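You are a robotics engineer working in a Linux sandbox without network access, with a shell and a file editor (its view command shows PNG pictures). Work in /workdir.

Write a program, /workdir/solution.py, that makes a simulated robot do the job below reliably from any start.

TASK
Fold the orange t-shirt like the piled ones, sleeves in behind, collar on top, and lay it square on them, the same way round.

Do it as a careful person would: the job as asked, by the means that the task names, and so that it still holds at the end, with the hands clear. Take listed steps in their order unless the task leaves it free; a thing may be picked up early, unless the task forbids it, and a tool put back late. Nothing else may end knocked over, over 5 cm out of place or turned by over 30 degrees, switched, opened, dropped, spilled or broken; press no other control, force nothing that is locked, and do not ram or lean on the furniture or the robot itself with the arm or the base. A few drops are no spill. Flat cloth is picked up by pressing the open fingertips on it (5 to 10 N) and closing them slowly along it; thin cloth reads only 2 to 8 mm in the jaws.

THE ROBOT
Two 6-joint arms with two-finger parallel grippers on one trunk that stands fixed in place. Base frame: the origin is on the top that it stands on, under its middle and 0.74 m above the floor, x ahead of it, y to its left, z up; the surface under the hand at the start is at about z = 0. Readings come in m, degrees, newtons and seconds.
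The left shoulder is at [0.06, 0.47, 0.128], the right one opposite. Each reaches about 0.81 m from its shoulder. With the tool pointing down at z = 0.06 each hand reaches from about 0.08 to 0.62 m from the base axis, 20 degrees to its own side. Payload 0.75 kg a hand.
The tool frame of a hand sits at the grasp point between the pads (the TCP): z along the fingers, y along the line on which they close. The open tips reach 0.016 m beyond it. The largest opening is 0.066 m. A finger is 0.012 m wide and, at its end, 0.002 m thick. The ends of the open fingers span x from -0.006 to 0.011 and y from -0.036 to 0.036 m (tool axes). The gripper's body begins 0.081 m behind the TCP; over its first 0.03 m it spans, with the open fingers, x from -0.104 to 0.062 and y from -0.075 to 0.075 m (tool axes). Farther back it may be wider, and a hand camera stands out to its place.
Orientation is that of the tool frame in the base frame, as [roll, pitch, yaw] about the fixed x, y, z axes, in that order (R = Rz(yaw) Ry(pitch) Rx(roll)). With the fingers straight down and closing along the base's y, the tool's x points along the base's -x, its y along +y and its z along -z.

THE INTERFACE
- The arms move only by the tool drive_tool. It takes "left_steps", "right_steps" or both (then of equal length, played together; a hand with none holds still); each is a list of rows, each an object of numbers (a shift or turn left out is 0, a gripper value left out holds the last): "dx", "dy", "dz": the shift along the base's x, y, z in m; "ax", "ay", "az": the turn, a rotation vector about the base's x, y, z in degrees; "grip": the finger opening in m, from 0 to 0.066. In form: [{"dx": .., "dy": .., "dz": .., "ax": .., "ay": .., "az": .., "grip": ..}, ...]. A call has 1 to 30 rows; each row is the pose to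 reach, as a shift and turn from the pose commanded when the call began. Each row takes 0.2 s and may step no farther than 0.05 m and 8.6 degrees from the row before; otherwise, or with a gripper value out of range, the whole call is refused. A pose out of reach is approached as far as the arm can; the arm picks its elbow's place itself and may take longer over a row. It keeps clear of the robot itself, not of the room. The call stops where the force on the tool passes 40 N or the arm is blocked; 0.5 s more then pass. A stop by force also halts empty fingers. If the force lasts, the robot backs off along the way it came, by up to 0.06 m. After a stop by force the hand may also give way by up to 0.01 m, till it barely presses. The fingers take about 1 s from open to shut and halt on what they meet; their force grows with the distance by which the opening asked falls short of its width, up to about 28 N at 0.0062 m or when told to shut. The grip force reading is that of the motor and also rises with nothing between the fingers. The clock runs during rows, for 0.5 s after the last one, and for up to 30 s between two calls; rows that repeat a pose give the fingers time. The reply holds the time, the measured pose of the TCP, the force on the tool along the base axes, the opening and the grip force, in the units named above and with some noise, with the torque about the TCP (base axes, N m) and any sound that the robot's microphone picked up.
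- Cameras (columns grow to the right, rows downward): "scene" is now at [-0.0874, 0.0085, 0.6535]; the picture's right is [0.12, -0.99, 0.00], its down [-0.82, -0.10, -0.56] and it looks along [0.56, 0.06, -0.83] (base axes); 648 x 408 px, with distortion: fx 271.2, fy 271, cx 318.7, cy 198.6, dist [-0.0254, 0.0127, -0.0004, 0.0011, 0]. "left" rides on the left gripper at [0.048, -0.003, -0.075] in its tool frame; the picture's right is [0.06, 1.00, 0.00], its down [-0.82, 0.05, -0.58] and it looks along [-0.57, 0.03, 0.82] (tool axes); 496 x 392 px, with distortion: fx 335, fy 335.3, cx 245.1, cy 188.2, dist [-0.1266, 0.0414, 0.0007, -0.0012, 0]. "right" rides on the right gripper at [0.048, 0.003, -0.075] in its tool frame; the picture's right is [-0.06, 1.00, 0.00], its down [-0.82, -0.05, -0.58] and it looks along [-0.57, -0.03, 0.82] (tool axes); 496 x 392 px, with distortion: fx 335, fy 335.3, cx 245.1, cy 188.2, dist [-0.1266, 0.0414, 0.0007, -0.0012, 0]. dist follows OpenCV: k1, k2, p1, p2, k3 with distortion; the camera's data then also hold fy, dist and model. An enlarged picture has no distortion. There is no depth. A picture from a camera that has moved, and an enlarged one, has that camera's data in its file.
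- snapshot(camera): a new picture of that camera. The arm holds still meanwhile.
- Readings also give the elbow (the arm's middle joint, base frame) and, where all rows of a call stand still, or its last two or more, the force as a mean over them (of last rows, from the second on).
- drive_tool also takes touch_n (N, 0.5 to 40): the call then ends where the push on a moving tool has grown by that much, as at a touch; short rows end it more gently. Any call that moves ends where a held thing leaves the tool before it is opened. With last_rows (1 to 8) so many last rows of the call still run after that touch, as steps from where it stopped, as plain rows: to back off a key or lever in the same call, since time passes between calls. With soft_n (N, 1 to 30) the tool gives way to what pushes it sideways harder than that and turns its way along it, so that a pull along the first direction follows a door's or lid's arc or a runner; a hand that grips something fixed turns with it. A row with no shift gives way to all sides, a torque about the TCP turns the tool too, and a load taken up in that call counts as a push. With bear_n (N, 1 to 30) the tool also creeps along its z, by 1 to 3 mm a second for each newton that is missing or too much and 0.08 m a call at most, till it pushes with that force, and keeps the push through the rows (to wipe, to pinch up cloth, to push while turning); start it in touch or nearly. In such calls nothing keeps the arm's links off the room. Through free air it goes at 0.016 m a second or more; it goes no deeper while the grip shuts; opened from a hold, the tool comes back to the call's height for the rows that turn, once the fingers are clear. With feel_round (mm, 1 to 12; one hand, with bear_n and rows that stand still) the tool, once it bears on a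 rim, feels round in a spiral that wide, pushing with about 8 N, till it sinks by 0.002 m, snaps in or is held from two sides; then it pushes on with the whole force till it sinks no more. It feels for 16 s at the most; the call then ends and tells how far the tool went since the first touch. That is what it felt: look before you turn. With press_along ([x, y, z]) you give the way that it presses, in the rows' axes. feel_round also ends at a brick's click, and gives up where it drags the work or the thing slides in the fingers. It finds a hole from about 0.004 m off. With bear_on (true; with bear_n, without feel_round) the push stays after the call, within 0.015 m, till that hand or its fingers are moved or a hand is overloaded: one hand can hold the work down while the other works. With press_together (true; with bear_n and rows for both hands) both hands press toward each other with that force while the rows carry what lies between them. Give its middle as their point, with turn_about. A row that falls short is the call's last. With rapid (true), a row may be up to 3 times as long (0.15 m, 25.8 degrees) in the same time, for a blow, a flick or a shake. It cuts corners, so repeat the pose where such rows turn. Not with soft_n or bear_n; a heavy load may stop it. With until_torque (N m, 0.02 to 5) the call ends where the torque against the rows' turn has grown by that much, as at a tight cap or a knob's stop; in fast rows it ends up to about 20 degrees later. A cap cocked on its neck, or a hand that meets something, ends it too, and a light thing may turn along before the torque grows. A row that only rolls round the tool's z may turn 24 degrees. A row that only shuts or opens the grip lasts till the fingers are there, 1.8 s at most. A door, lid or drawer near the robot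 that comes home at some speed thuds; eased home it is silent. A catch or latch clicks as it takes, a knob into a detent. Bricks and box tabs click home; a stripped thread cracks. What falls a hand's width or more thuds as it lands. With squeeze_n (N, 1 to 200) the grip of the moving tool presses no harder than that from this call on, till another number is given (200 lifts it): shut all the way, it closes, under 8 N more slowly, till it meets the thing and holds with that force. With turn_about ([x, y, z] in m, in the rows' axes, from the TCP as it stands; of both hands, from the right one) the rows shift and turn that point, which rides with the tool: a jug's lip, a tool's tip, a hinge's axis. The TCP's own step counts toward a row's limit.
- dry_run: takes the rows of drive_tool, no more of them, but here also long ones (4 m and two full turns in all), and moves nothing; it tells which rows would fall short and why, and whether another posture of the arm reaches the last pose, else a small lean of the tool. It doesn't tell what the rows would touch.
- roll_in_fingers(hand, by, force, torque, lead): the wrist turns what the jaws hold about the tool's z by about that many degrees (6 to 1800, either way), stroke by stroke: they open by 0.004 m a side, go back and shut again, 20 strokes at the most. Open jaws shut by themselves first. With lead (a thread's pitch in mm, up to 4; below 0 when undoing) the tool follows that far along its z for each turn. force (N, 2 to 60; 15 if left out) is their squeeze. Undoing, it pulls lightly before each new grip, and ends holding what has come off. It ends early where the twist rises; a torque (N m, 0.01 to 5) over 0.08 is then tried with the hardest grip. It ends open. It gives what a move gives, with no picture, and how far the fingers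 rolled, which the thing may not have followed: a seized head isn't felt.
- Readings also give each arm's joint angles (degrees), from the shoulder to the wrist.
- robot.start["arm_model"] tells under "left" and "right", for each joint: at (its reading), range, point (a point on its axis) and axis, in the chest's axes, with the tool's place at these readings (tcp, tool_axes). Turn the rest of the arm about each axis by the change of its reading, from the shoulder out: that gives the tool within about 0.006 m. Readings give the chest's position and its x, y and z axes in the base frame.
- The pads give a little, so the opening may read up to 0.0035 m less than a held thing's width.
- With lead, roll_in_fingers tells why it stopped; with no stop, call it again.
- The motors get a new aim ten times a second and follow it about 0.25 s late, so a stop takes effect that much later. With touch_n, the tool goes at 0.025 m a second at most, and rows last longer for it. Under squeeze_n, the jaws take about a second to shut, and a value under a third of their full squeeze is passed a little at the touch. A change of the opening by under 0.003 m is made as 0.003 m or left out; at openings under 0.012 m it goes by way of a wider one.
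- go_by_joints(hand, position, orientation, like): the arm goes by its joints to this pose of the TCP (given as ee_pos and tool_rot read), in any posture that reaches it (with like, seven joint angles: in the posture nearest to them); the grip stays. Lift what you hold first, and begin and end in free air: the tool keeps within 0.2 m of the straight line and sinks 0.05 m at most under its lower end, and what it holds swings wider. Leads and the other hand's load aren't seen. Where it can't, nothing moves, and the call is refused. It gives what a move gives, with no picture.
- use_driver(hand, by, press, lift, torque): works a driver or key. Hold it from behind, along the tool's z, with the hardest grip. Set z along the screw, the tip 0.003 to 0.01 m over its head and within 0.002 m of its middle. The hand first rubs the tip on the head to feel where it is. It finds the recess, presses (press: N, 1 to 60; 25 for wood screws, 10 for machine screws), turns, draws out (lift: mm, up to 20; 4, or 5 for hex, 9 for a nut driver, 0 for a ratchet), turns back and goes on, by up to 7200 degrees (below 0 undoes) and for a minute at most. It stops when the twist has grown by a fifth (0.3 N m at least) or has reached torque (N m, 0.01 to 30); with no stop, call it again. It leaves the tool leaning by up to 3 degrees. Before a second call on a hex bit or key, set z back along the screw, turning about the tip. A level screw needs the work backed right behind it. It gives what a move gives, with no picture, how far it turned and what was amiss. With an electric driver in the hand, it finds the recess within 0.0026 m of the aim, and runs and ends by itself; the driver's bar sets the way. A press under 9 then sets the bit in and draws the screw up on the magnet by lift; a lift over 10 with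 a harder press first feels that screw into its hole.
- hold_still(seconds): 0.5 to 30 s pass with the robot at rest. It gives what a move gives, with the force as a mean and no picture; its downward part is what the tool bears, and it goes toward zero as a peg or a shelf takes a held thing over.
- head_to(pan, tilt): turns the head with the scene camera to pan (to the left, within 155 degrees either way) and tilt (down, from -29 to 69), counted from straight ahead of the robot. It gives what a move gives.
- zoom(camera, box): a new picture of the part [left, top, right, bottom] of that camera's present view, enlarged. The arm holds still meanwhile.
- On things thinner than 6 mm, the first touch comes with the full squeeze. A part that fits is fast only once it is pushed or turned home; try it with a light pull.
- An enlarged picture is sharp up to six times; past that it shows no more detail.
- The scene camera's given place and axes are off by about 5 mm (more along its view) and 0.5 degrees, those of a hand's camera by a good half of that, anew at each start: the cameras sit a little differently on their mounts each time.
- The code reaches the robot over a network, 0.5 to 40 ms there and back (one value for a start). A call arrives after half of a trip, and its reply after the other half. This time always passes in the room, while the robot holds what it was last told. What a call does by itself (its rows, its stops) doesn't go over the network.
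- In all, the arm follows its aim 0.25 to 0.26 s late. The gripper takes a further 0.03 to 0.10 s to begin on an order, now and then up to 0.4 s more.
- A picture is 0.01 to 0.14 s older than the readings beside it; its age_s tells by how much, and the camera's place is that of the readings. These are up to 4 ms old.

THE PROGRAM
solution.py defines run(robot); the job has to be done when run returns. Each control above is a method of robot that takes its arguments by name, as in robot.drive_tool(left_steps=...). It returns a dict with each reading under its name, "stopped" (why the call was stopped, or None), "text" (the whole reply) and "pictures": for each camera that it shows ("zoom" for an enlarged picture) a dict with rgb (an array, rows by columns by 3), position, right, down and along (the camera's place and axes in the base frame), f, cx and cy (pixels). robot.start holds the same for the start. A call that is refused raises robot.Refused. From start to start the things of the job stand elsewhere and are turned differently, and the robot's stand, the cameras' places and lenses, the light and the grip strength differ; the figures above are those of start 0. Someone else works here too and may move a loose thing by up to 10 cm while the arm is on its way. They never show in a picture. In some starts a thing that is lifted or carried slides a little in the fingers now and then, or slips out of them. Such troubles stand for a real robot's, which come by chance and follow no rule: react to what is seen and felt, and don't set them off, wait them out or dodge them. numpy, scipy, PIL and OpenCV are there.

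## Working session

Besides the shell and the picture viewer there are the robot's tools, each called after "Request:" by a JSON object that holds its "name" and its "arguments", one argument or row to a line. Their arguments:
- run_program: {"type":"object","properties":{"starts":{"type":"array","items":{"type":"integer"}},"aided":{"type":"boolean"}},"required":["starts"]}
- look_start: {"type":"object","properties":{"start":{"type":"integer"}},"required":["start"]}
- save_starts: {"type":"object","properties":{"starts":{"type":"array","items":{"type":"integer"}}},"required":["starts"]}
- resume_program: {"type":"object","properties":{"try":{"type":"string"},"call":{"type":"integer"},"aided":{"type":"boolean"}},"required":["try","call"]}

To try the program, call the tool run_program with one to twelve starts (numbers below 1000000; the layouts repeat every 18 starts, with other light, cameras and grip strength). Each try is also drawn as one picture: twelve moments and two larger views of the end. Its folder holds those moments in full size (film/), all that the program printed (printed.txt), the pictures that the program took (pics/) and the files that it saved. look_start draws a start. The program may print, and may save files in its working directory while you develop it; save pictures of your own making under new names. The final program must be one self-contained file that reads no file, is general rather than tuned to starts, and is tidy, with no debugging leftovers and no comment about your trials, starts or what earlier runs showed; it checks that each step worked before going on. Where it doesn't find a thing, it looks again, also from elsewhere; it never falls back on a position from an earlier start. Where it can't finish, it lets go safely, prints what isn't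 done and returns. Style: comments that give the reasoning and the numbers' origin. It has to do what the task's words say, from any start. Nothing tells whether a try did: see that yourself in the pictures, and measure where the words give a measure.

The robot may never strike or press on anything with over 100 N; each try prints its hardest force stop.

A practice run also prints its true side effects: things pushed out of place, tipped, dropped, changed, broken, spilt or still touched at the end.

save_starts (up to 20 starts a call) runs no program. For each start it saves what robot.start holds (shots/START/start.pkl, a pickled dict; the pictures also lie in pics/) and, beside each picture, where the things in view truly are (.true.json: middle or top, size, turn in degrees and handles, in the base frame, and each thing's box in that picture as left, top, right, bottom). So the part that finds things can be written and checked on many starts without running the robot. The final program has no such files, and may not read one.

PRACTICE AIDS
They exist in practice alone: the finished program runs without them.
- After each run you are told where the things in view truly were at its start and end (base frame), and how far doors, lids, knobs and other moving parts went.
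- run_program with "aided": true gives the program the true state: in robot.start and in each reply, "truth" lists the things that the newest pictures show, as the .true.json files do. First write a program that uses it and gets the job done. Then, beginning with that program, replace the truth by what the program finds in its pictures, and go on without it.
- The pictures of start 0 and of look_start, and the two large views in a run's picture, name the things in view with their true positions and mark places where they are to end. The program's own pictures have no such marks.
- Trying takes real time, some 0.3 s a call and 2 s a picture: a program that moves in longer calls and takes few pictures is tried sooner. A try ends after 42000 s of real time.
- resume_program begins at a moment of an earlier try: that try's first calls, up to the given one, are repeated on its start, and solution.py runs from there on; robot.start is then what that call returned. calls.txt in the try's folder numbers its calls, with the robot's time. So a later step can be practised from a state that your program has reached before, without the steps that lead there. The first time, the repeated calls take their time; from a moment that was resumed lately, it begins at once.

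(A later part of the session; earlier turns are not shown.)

View /workdir/view/s.png

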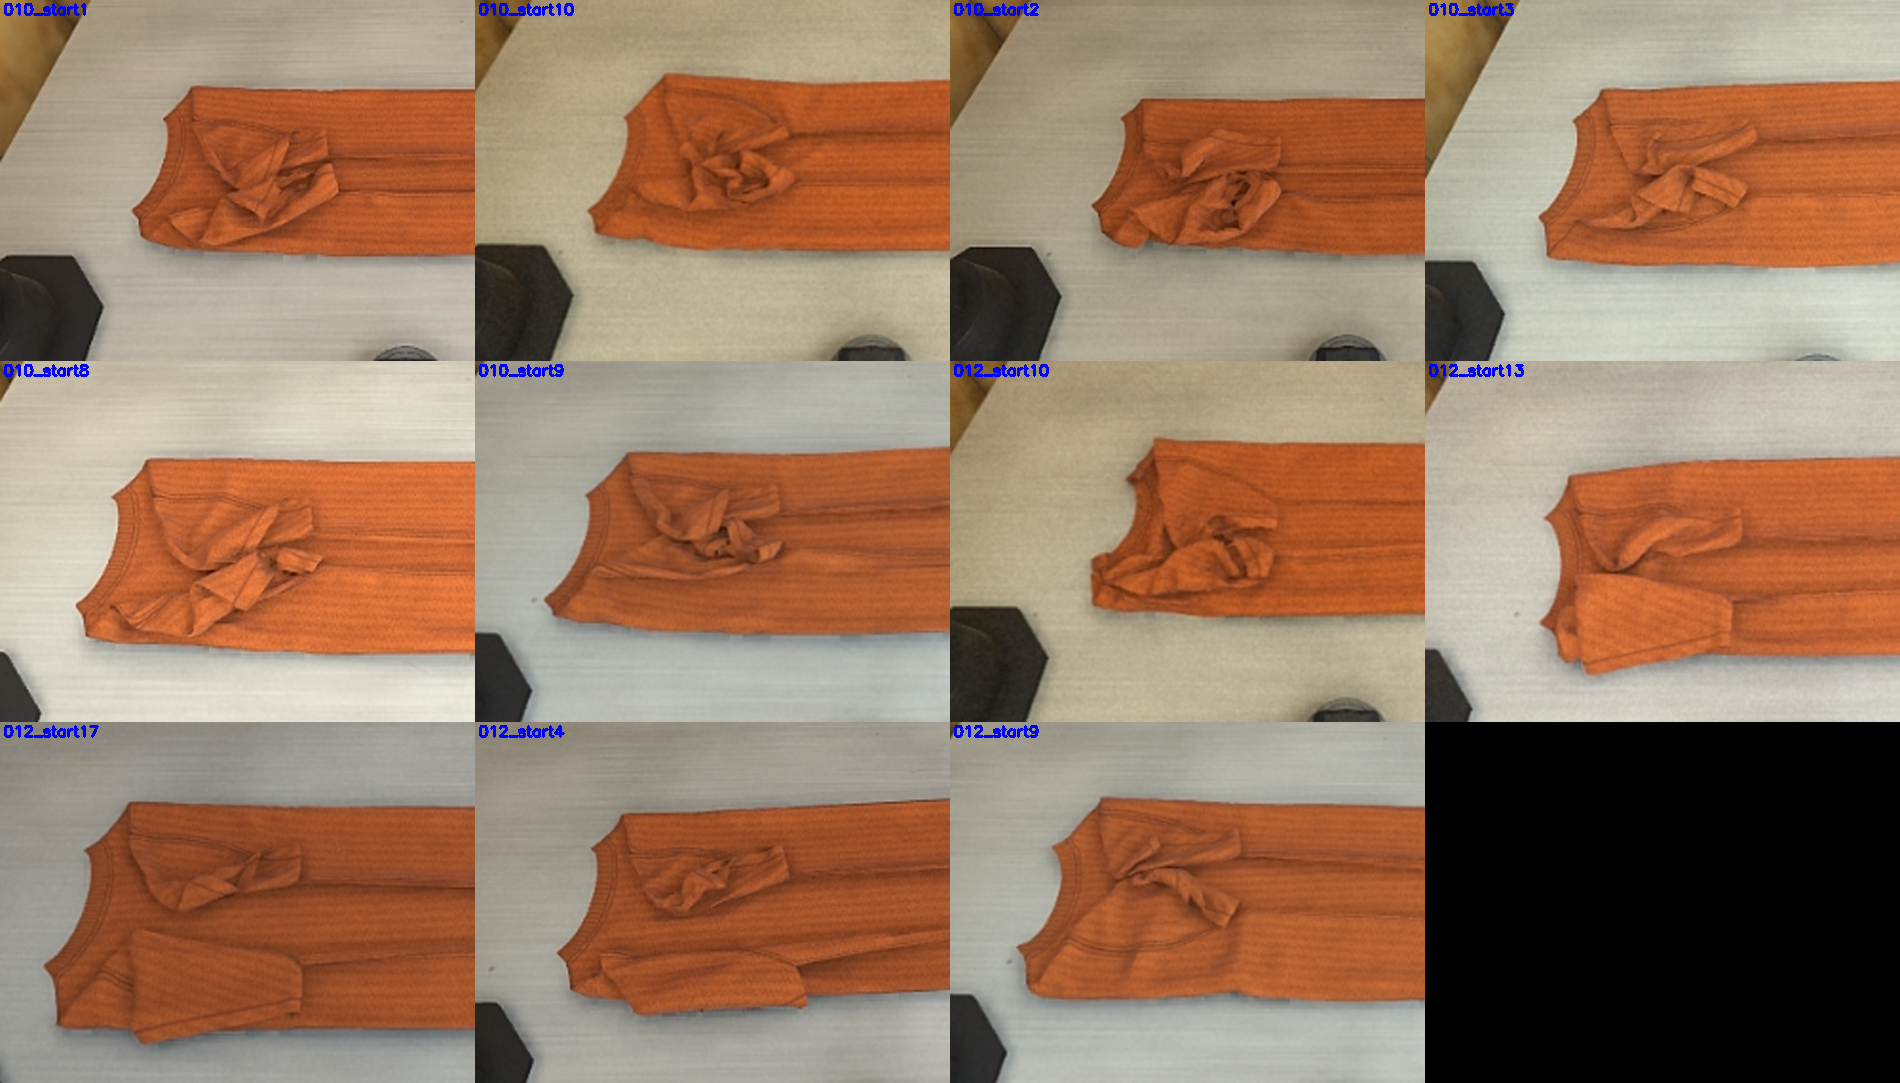

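```bash
cd /workdir; python - <<'E'
import cv2,numpy as np,glob,re
ims=[]
for key in ('halve.park','aside.slide'):
  for d in sorted(glob.glob('runs/012_*')):
    L=open(d+'/log.txt').read().split('\n'); fs=[f for f in sorted(glob.glob(d+'/pics/*_scene.png'))][1:]
    k=-1; seen=False
    for i,l in enumerate(L):
        if key in l: seen=True
        if '[scene]' in l:
            k+=1
            if seen and L[i+1].startswith('Shape'):
                box=(slice(160,350),slice(230,430)) if key=='halve.park' else (slice(150,340),slice(110,310))
                im=cv2.resize(cv2.imread(fs[k])[box],None,fx=1.9,fy=1.9,interpolation=cv2.INTER_CUBIC); cv2.putText(im,d[5:],(3,14),0,0.5,(255,0,0),2); ims.append(im); break
while len(ims)%5: ims.append(ims[0]*0)
cv2.imwrite('view/s.png',np.vstack([np.hstack(ims[i:i+5]) for i in range(0,len(ims),5)]))
E
```

```text
(no output)
```

View /workdir/view/s.png

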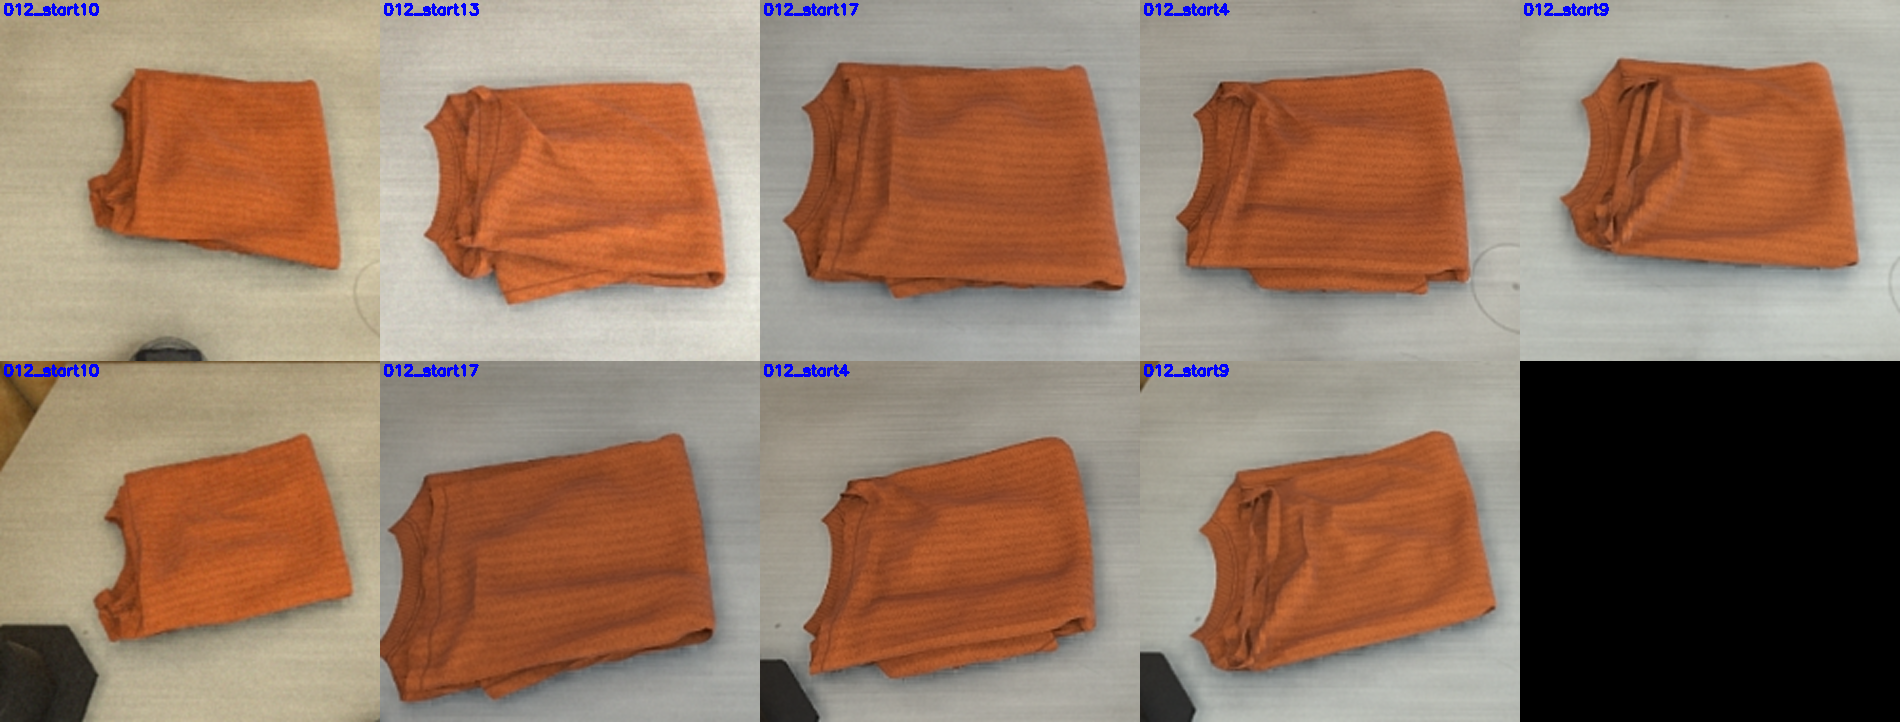

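```bash
cd /workdir && sed -n 1,380p dev/sol.py
```

```text
import cv2
import numpy as np
from scipy import ndimage, optimize
from scipy.spatial.transform import Rotation, Slerp

HANDS = ('left', 'right')
UP = np.array([0.0, 0.0, 1.0])
TIP = 0.016
WRIST = 0.2
REACH = 0.575
LINK = 0.303

P = dict(s=0.16, stop=0.14, far_u=0.31, apex=0.44, flip=0.125, top_pull=1.05, hem_deep=0.026, short=0.064, deep=0.032, sweep=0.035, press=7,
         hem_sweep=0.03, fold_tilt=12, over=0.005, beyond=0.025, end_tilt=18)

LOOSE = np.array([(0.122, -0.158), (0.151, -0.142), (0.125, 0.334), (0.111, 0.421), (0.103, 0.580), (0.080, 0.584),
                  (-0.033, 0.490), (-0.019, 0.445), (-0.146, 0.432), (-0.140, -0.073), (0.055, -0.096), (0.095, -0.151)])

PILED = np.array([(0.163, 0.084), (0.146, 0.102), (0.142, 0.13), (0.132, 0.137), (-0.182, 0.134), (-0.182, -0.138), (0.135, -0.141),
                  (0.145, -0.133), (0.149, -0.08), (0.165, -0.063), (0.152, -0.03), (0.148, 0.01), (0.151, 0.05)])
PILE_HALF = np.array([0.186, 0.143])
PILE_TOP = 0.039
HEAD = np.array([(0.04, 0.022), (0.077, 0.0), (0.093, 0.017), (0.14, 0.036)])


class Failed(Exception):
    pass


def note(*a):
    print(*a)


def unit(angle):
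    return np.array([np.cos(np.radians(angle)), np.sin(np.radians(angle))])


def azimuth(v):
    return float(np.degrees(np.arctan2(v[1], v[0])))


def wrap(angle):
    return (angle + 180.0) % 360.0 - 180.0


def at(xy, z):
    return np.array([xy[0], xy[1], z])


class Frame:
    def __init__(self, origin, angle):
        self.origin, self.angle = np.array(origin[:2], float), float(angle)
        self.x, self.y = unit(angle), unit(angle + 90)

    def world(self, p):
        return self.origin + np.asarray(p, float) @ np.array([self.x, self.y])

    def local(self, p):
        return (np.asarray(p, float)[..., :2] - self.origin) @ np.array([self.x, self.y]).T

    def __repr__(self):
        return f'Frame({np.round(self.origin, 3)}, {self.angle:.1f})'


# ---------------------------------------------------------------- seeing

def project(cam, points):
    d = points - cam['position']
    depth = d @ cam['along']
    depth = np.where(depth > 0.01, depth, np.nan)
    x, y = d @ cam['right'] / depth, d @ cam['down'] / depth
    r2 = x * x + y * y
    if 'dist' in cam:
        k1, k2, p1, p2, k3 = cam['dist']
        s = np.where(r2 < 3.0, 1 + k1 * r2 + k2 * r2 ** 2 + k3 * r2 ** 3, np.nan)
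        x, y = x * s + 2 * p1 * x * y + p2 * (r2 + 2 * x * x), y * s + p1 * (r2 + 2 * y * y) + 2 * p2 * x * y
    uv = np.stack([cam['f'] * x + cam['cx'], cam.get('fy', cam['f']) * y + cam['cy']], -1)
    return np.nan_to_num(uv, nan=-100.0).astype(np.float32)


class Plan:
    def __init__(self, cam, z, low=(-0.05, -1.0), high=(0.8, 0.9), step=0.002):
        self.low, self.step, self.eye = np.array(low, float), step, np.array(cam['position'][:2])
        x, y = np.meshgrid(np.arange(low[0], high[0], step), np.arange(low[1], high[1], step), indexing='ij')
        self.xy = np.stack([x, y], -1)
        uv = project(cam, np.stack([x, y, np.full_like(x, z)], -1))
        smooth = cv2.GaussianBlur(cam['rgb'].astype(np.float32), (0, 0), 0.8)
        self.rgb = cv2.remap(smooth, uv[..., 0], uv[..., 1], cv2.INTER_LINEAR)
        log = np.log(self.rgb + 8)
        self.orange = log[..., 0] - 1.5 * log[..., 1] + 0.5 * log[..., 2]
        self.bright = self.rgb.max(-1) / np.percentile(smooth.max(-1), 90)
        self.seen = self.bright > 0.42
        self.cloth = self.seen & (self.orange > 0.12)

    def index(self, p):
        i = np.rint((np.asarray(p) - self.low) / self.step).astype(int)
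        return tuple(np.clip(i[..., k], 0, self.seen.shape[k] - 1) for k in (0, 1))

    def blobs(self):
        labels, count = ndimage.label(ndimage.binary_opening(self.cloth, iterations=1))
        areas = np.bincount(labels.ravel()) * self.step ** 2
        return [ndimage.binary_fill_holes(labels == k) for k in range(1, count + 1) if areas[k] > 0.02]

    def rim(self, mask, averted=False):
        hidden = ndimage.binary_dilation(ndimage.binary_opening(~self.seen & ~mask, iterations=3), iterations=4)
        rim = mask & ~ndimage.binary_erosion(mask) & ~hidden
        if averted:
            inward = np.stack(np.gradient(ndimage.gaussian_filter(mask.astype(float), 4)), -1)
            rim &= (inward * (self.xy - self.eye)).sum(-1) < 0
        return self.xy[rim]

    def edge(self, p, out, inside=0.04, outside=0.05, mask=None):
        mask = self.cloth if mask is None else mask
        t = np.arange(outside, -inside, -0.001)
        found = []
        for side in (-0.004, 0.0, 0.004):
            i = self.index(p + side * np.array([-out[1], out[0]]) + t[:, None] * out)
            on, bare = mask[i], self.seen[i] & ~mask[i]
            starts = [k for k in range(8, len(t) - 5) if on[k:k + 5].all() and not on[k - 1]]
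            if starts and bare[starts[0] - 8:starts[0]].sum() >= 3:
                found.append(t[starts[0]])
        return float(np.median(found)) if len(found) >= 2 else None


def outline_distance(polygon, points):
    a, b = polygon, np.roll(polygon, -1, 0)
    d = points[:, None] - a
    t = np.clip((d * (b - a)).sum(-1) / ((b - a) ** 2).sum(-1), 0, 1)
    return np.linalg.norm(d - t[..., None] * (b - a), axis=-1).min(1)


def fit_outline(polygon, rim, angles, centre=None):
    rim = rim[::max(1, len(rim) // 300)]
    centre = (rim.max(0) + rim.min(0)) / 2 if centre is None else centre
    best = None
    for angle in angles:
        origin = centre - Frame((0, 0), angle).world((polygon.max(0) + polygon.min(0)) / 2)
        fit = optimize.least_squares(lambda q: outline_distance(polygon, Frame(q, q[2] * 100).local(rim)),
                                     [*origin, angle / 100], loss='soft_l1', f_scale=0.004, max_nfev=40)
        if best is None or fit.cost < best.cost:
            best = fit
    return Frame(best.x, wrap(best.x[2] * 100)), float(np.mean(best.fun < 0.012))


def fit_line(t, value):
    keep = np.ones(len(t), bool)
    for _ in range(4):
        line = np.polyfit(t[keep], value[keep], 1)
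        error = np.abs(np.polyval(line, t) - value)
        keep = error <= max(0.004, np.percentile(error, 70))
    return line


class Shape:
    """A flat shirt; its frame's y points to the collar."""

    def __init__(self, plan, mask, collar_about, straight=1.0):
        self.plan, self.mask, self.straight = plan, mask, straight
        self.points = plan.xy[mask]
        box = cv2.minAreaRect((self.points * 1000).astype(np.float32))
        angle = collar_about - 90 + ((box[2] - collar_about + 45) % 90 - 45)
        self.frame = Frame(self.points.mean(0), angle)
        for _ in range(2):
            self.measure()
            self.frame = Frame(self.frame.origin, self.frame.angle - np.degrees(np.arctan((self.low[0] + self.high[0]) / 2)))
        self.measure()

    def profile(self, axis):
        q = self.frame.local(self.points)
        cell = np.rint(q[:, axis] / 0.004).astype(int)
        cells = np.unique(cell)
        return cells * 0.004, ndimage.minimum(q[:, 1 - axis], cell, cells), ndimage.maximum(q[:, 1 - axis], cell, cells)

    def measure(self):
        y, low, high = self.profile(1)
        body = (y > y[0] + 0.04) & (y < y[-1] - 0.08)
        part = body & (y < y[0] + self.straight)
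        self.low, self.high = fit_line(y[body], low[body]), fit_line(y[part], high[part])
        x, foot, head = self.profile(0)
        self.foot = float(np.median(foot))
        self.area = len(self.points) * self.plan.step ** 2
        # collar tips
        gap = int(round(0.154 / 0.004))
        peak = ndimage.maximum_filter1d(head, 5)
        if len(x) <= gap + 2:
            raise Failed('no collar')
        score = [peak[k] + peak[k + gap] - np.median(head[k + 8:k + gap - 8]) for k in range(len(x) - gap)]
        k = int(np.argmax(ndimage.uniform_filter1d(np.array(score), 5, mode='nearest')))
        self.collar = np.array([(x[k] + x[k + gap]) / 2, (peak[k] + peak[k + gap]) / 2])
        self.notch = float(self.collar[1] - np.median(head[k + 8:k + gap - 8]))
        self.length = self.collar[1] - self.foot

    def side(self, sign, y):
        return float(np.polyval(self.high if sign > 0 else self.low, y))

    def width(self, y):
        return self.side(1, y) - self.side(-1, y)

    def outward(self, sign):
        slope = (self.high if sign > 0 else self.low)[0]
        return sign * unit(self.frame.angle - np.degrees(np.arctan(slope)))

    def edge_point(self, sign, y):
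        p = self.frame.world((self.side(sign, y), y))
        out = self.outward(sign)
        return p + (self.plan.edge(p, out, mask=self.mask) or 0.0) * out

    def end(self, sign, head):
        y = self.collar[1] - 0.03 if head else self.foot
        along = self.frame.y if head else -self.frame.y
        p = self.edge_point(sign, y - 0.03 if head else y + 0.03) - 0.024 * self.outward(sign)
        return self.frame.local(p + (self.plan.edge(p, along, 0.04, 0.1, self.mask) or 0.03) * along)[1]

    def __repr__(self):
        c = self.collar
        return (f'Shape {self.frame} length {self.length:.3f} widths {self.width(c[1] - 0.06):.3f} {self.width(self.foot + 0.02):.3f} '
                f'collar->low {c[0] - self.side(-1, c[1] - 0.06):.3f} ->high {self.side(1, c[1] - 0.06) - c[0]:.3f} notch {self.notch:.3f} area {self.area:.3f}')


# ---------------------------------------------------------------- moving

def pointing(yaw):
    return Rotation.from_euler('z', yaw, degrees=True) * Rotation.from_euler('y', 180, degrees=True)


def leaned(rot, tilt, toward):
    return Rotation.from_rotvec(np.radians(tilt) * at(unit(toward - 90), 0)) * rot


def tcp(tip, rot):
    return tip - rot.apply(TIP * UP), rot


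SWINGS = np.stack(np.meshgrid(np.arange(-132, 133, 3), np.arange(-99, 100, 3), [0]), -1).reshape(-1, 3)
SWUNG = Rotation.from_rotvec(SWINGS, degrees=True).apply(UP)
PRESS_DOWN = [0, 0, -1]


class Arms:
    def __init__(self, robot):
        self.robot, self.last = robot, robot.start
        chest = np.array(robot.start['chest position'])
        self.shoulder = {h: chest + robot.start['arm_model'][h]['point'][1] for h in HANDS}

    def pos(self, hand):
        return np.array(self.last[hand + '_ee_pos'], float)

    def rot(self, hand):
        return Rotation.from_euler('xyz', self.last[hand + '_tool_rot'], degrees=True)

    def width(self, hand):
        return self.last[hand + '_width']

    def push(self, hand):
        return self.last[hand + '_wrist_force'][2]

    def tip(self, hand):
        return self.pos(hand) + self.rot(hand).apply(TIP * UP)

    def strain(self, hand, tip, along):
        wrist = tip - (WRIST + TIP) * along - self.shoulder[hand]
        far, flat = np.linalg.norm(wrist, axis=-1), np.linalg.norm(wrist[..., :2], axis=-1)
        slope = np.arctan2(wrist[..., 2], flat) - np.arccos(np.minimum(1.0, far / (2 * LINK)))
        cosine = np.cos(slope) * (wrist * along)[..., :2].sum(-1) / flat + np.sin(slope) * along[..., 2]
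        bend = np.degrees(np.arccos(np.clip(cosine, -1, 1)))
        return np.maximum(0.0, far - REACH) * 1000 + np.maximum(0.0, bend - 116) + np.maximum(0.0, 22 - bend)

    def pose(self, hand, tip, wish, stiff=(1, 3)):
        cost = 5 * self.strain(hand, tip, SWUNG @ wish.as_matrix().T) + np.linalg.norm(SWINGS[:, :2] * stiff, axis=1)
        return tcp(tip, wish * Rotation.from_rotvec(SWINGS[np.argmin(cost)], degrees=True))

    def touching(self, hand, xy, wish):
        rot = self.pose(hand, at(xy, 0.04), wish, (1000, 1))[1]
        along = rot.apply(UP)
        if self.strain(hand, at(xy, 0.04), along) > 15 or along[2] > -0.55:
            raise Failed('out of reach')
        return rot

    def drive(self, rows, **options):
        self.last = self.robot.drive_tool(**{h + '_steps': r for h, r in rows.items()}, **options)
        return self.last['stopped']

    def still(self, hands, rows, **options):
        try:
            return self.drive({h: rows for h in hands}, **options)
        except self.robot.Refused as refusal:
            note('  REFUSED', refusal)
            self.last = self.robot.hold_still(seconds=0.5)

    def follow(self, path, speed=0.2, grip=None, **options):
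        hands = list(path[0])
        now = {h: (self.pos(h), self.rot(h)) for h in hands}
        poses = [now]
        for stop in path:
            stop = {h: (stop[h][0], now[h][1] if stop[h][1] is None else stop[h][1]) for h in hands}
            count = max(max(np.linalg.norm(stop[h][0] - now[h][0]) / (0.2 * speed),
                            np.degrees((stop[h][1] * now[h][1].inv()).magnitude()) / 8.0) for h in hands)
            turn = {h: Slerp([0, 1], Rotation.concatenate([now[h][1], stop[h][1]])) for h in hands}
            for f in np.linspace(0, 1, max(1, int(np.ceil(count))) + 1)[1:]:
                poses.append({h: (now[h][0] + f * (stop[h][0] - now[h][0]), turn[h](f)) for h in hands})
            now = stop
        for first in range(0, len(poses) - 1, 30):
            rows = {h: [] for h in hands}
            for h in hands:
                p0, r0 = poses[first][h]
                for pose in poses[first + 1:first + 31]:
                    values = (*(pose[h][0] - p0), *(pose[h][1] * r0.inv()).as_rotvec(degrees=True))
                    rows[h].append(dict(zip(('dx', 'dy', 'dz', 'ax', 'ay', 'az'), map(float, values))))
                    if grip is not None:
                        rows[h][-1]['grip'] = grip
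            if self.drive(rows, **options):
                return self.last['stopped']
        return None

    def shifted(self, hands, shift):
        return {h: self.pose(h, self.tip(h) + shift, self.rot(h), (1, 1)) for h in hands}


# ---------------------------------------------------------------- the job

class Grip:
    def __init__(self, point, out, wish, end=None, margin=0.018, deep=0.026, tilt=6):
        self.point, self.out, self.wish, self.end = np.array(point), out, wish, end
        self.margin, self.deep, self.tilt = margin, deep, tilt


class Job:
    def __init__(self, robot):
        self.robot, self.arms = robot, Arms(robot)
        self.pile = None
        self.home = None

    def picture(self, camera='scene'):
        return self.robot.snapshot(camera=camera)['pictures'][camera]

    def park(self, hands=HANDS):
        arms = self.arms
        rise = {h: (at(arms.pos(h), max(arms.pos(h)[2], 0.12)), None) for h in hands}
        away = {}
        for h in hands:
            side = 1 if h == 'left' else -1
            away[h] = (np.array([0.24, side * 0.56, 0.3]), pointing(0))
        arms.follow([rise, away], speed=0.24)

    def shirt(self, z=0.006):
        plan = Plan(self.picture(), z)
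        blobs = [b for b in plan.blobs() if np.linalg.norm(plan.xy[b].mean(0) - self.pile.origin) > 0.2]
        if not blobs:
            raise Failed('no shirt')
        return plan, max(blobs, key=np.sum)

    def loose_shirt(self):
        plan, mask = self.shirt()
        frame, share = fit_outline(LOOSE, plan.rim(mask), range(-60, 61, 30))
        note('loose', frame, share)
        if share < 0.7:
            raise Failed('loose shirt not recognised')
        return frame

    def shape(self, collar_about, z=0.006, straight=1.0):
        shape = Shape(*self.shirt(z), collar_about, straight)
        note(shape)
        return shape

    def bear(self, hands, force, rows=5):
        arms = self.arms
        for _ in range(4):
            arms.still(hands, [{}] * rows, bear_n=force, press_along=PRESS_DOWN)
            if all(0.5 * force < arms.push(h) < force + 4 for h in hands):
                return
            rows = 3

    def slide(self, now, goal, spots, yaw, top=0.012, spread=0.0):
        arms = self.arms
        poses = lambda z: {h: arms.pose(h, at(now.world(spots[h]), z), pointing(yaw), (1, 1)) for h in spots}
        arms.follow([poses(top + 0.045)], speed=0.24, grip=0.012)
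        arms.follow([poses(top)])
        self.bear(spots, 3)
        held = {h: now.local(arms.tip(h)) for h in spots}
        apart = {h: spread / 2 * unit(azimuth(held[h] - np.mean(list(held.values()), 0))) for h in spots}
```

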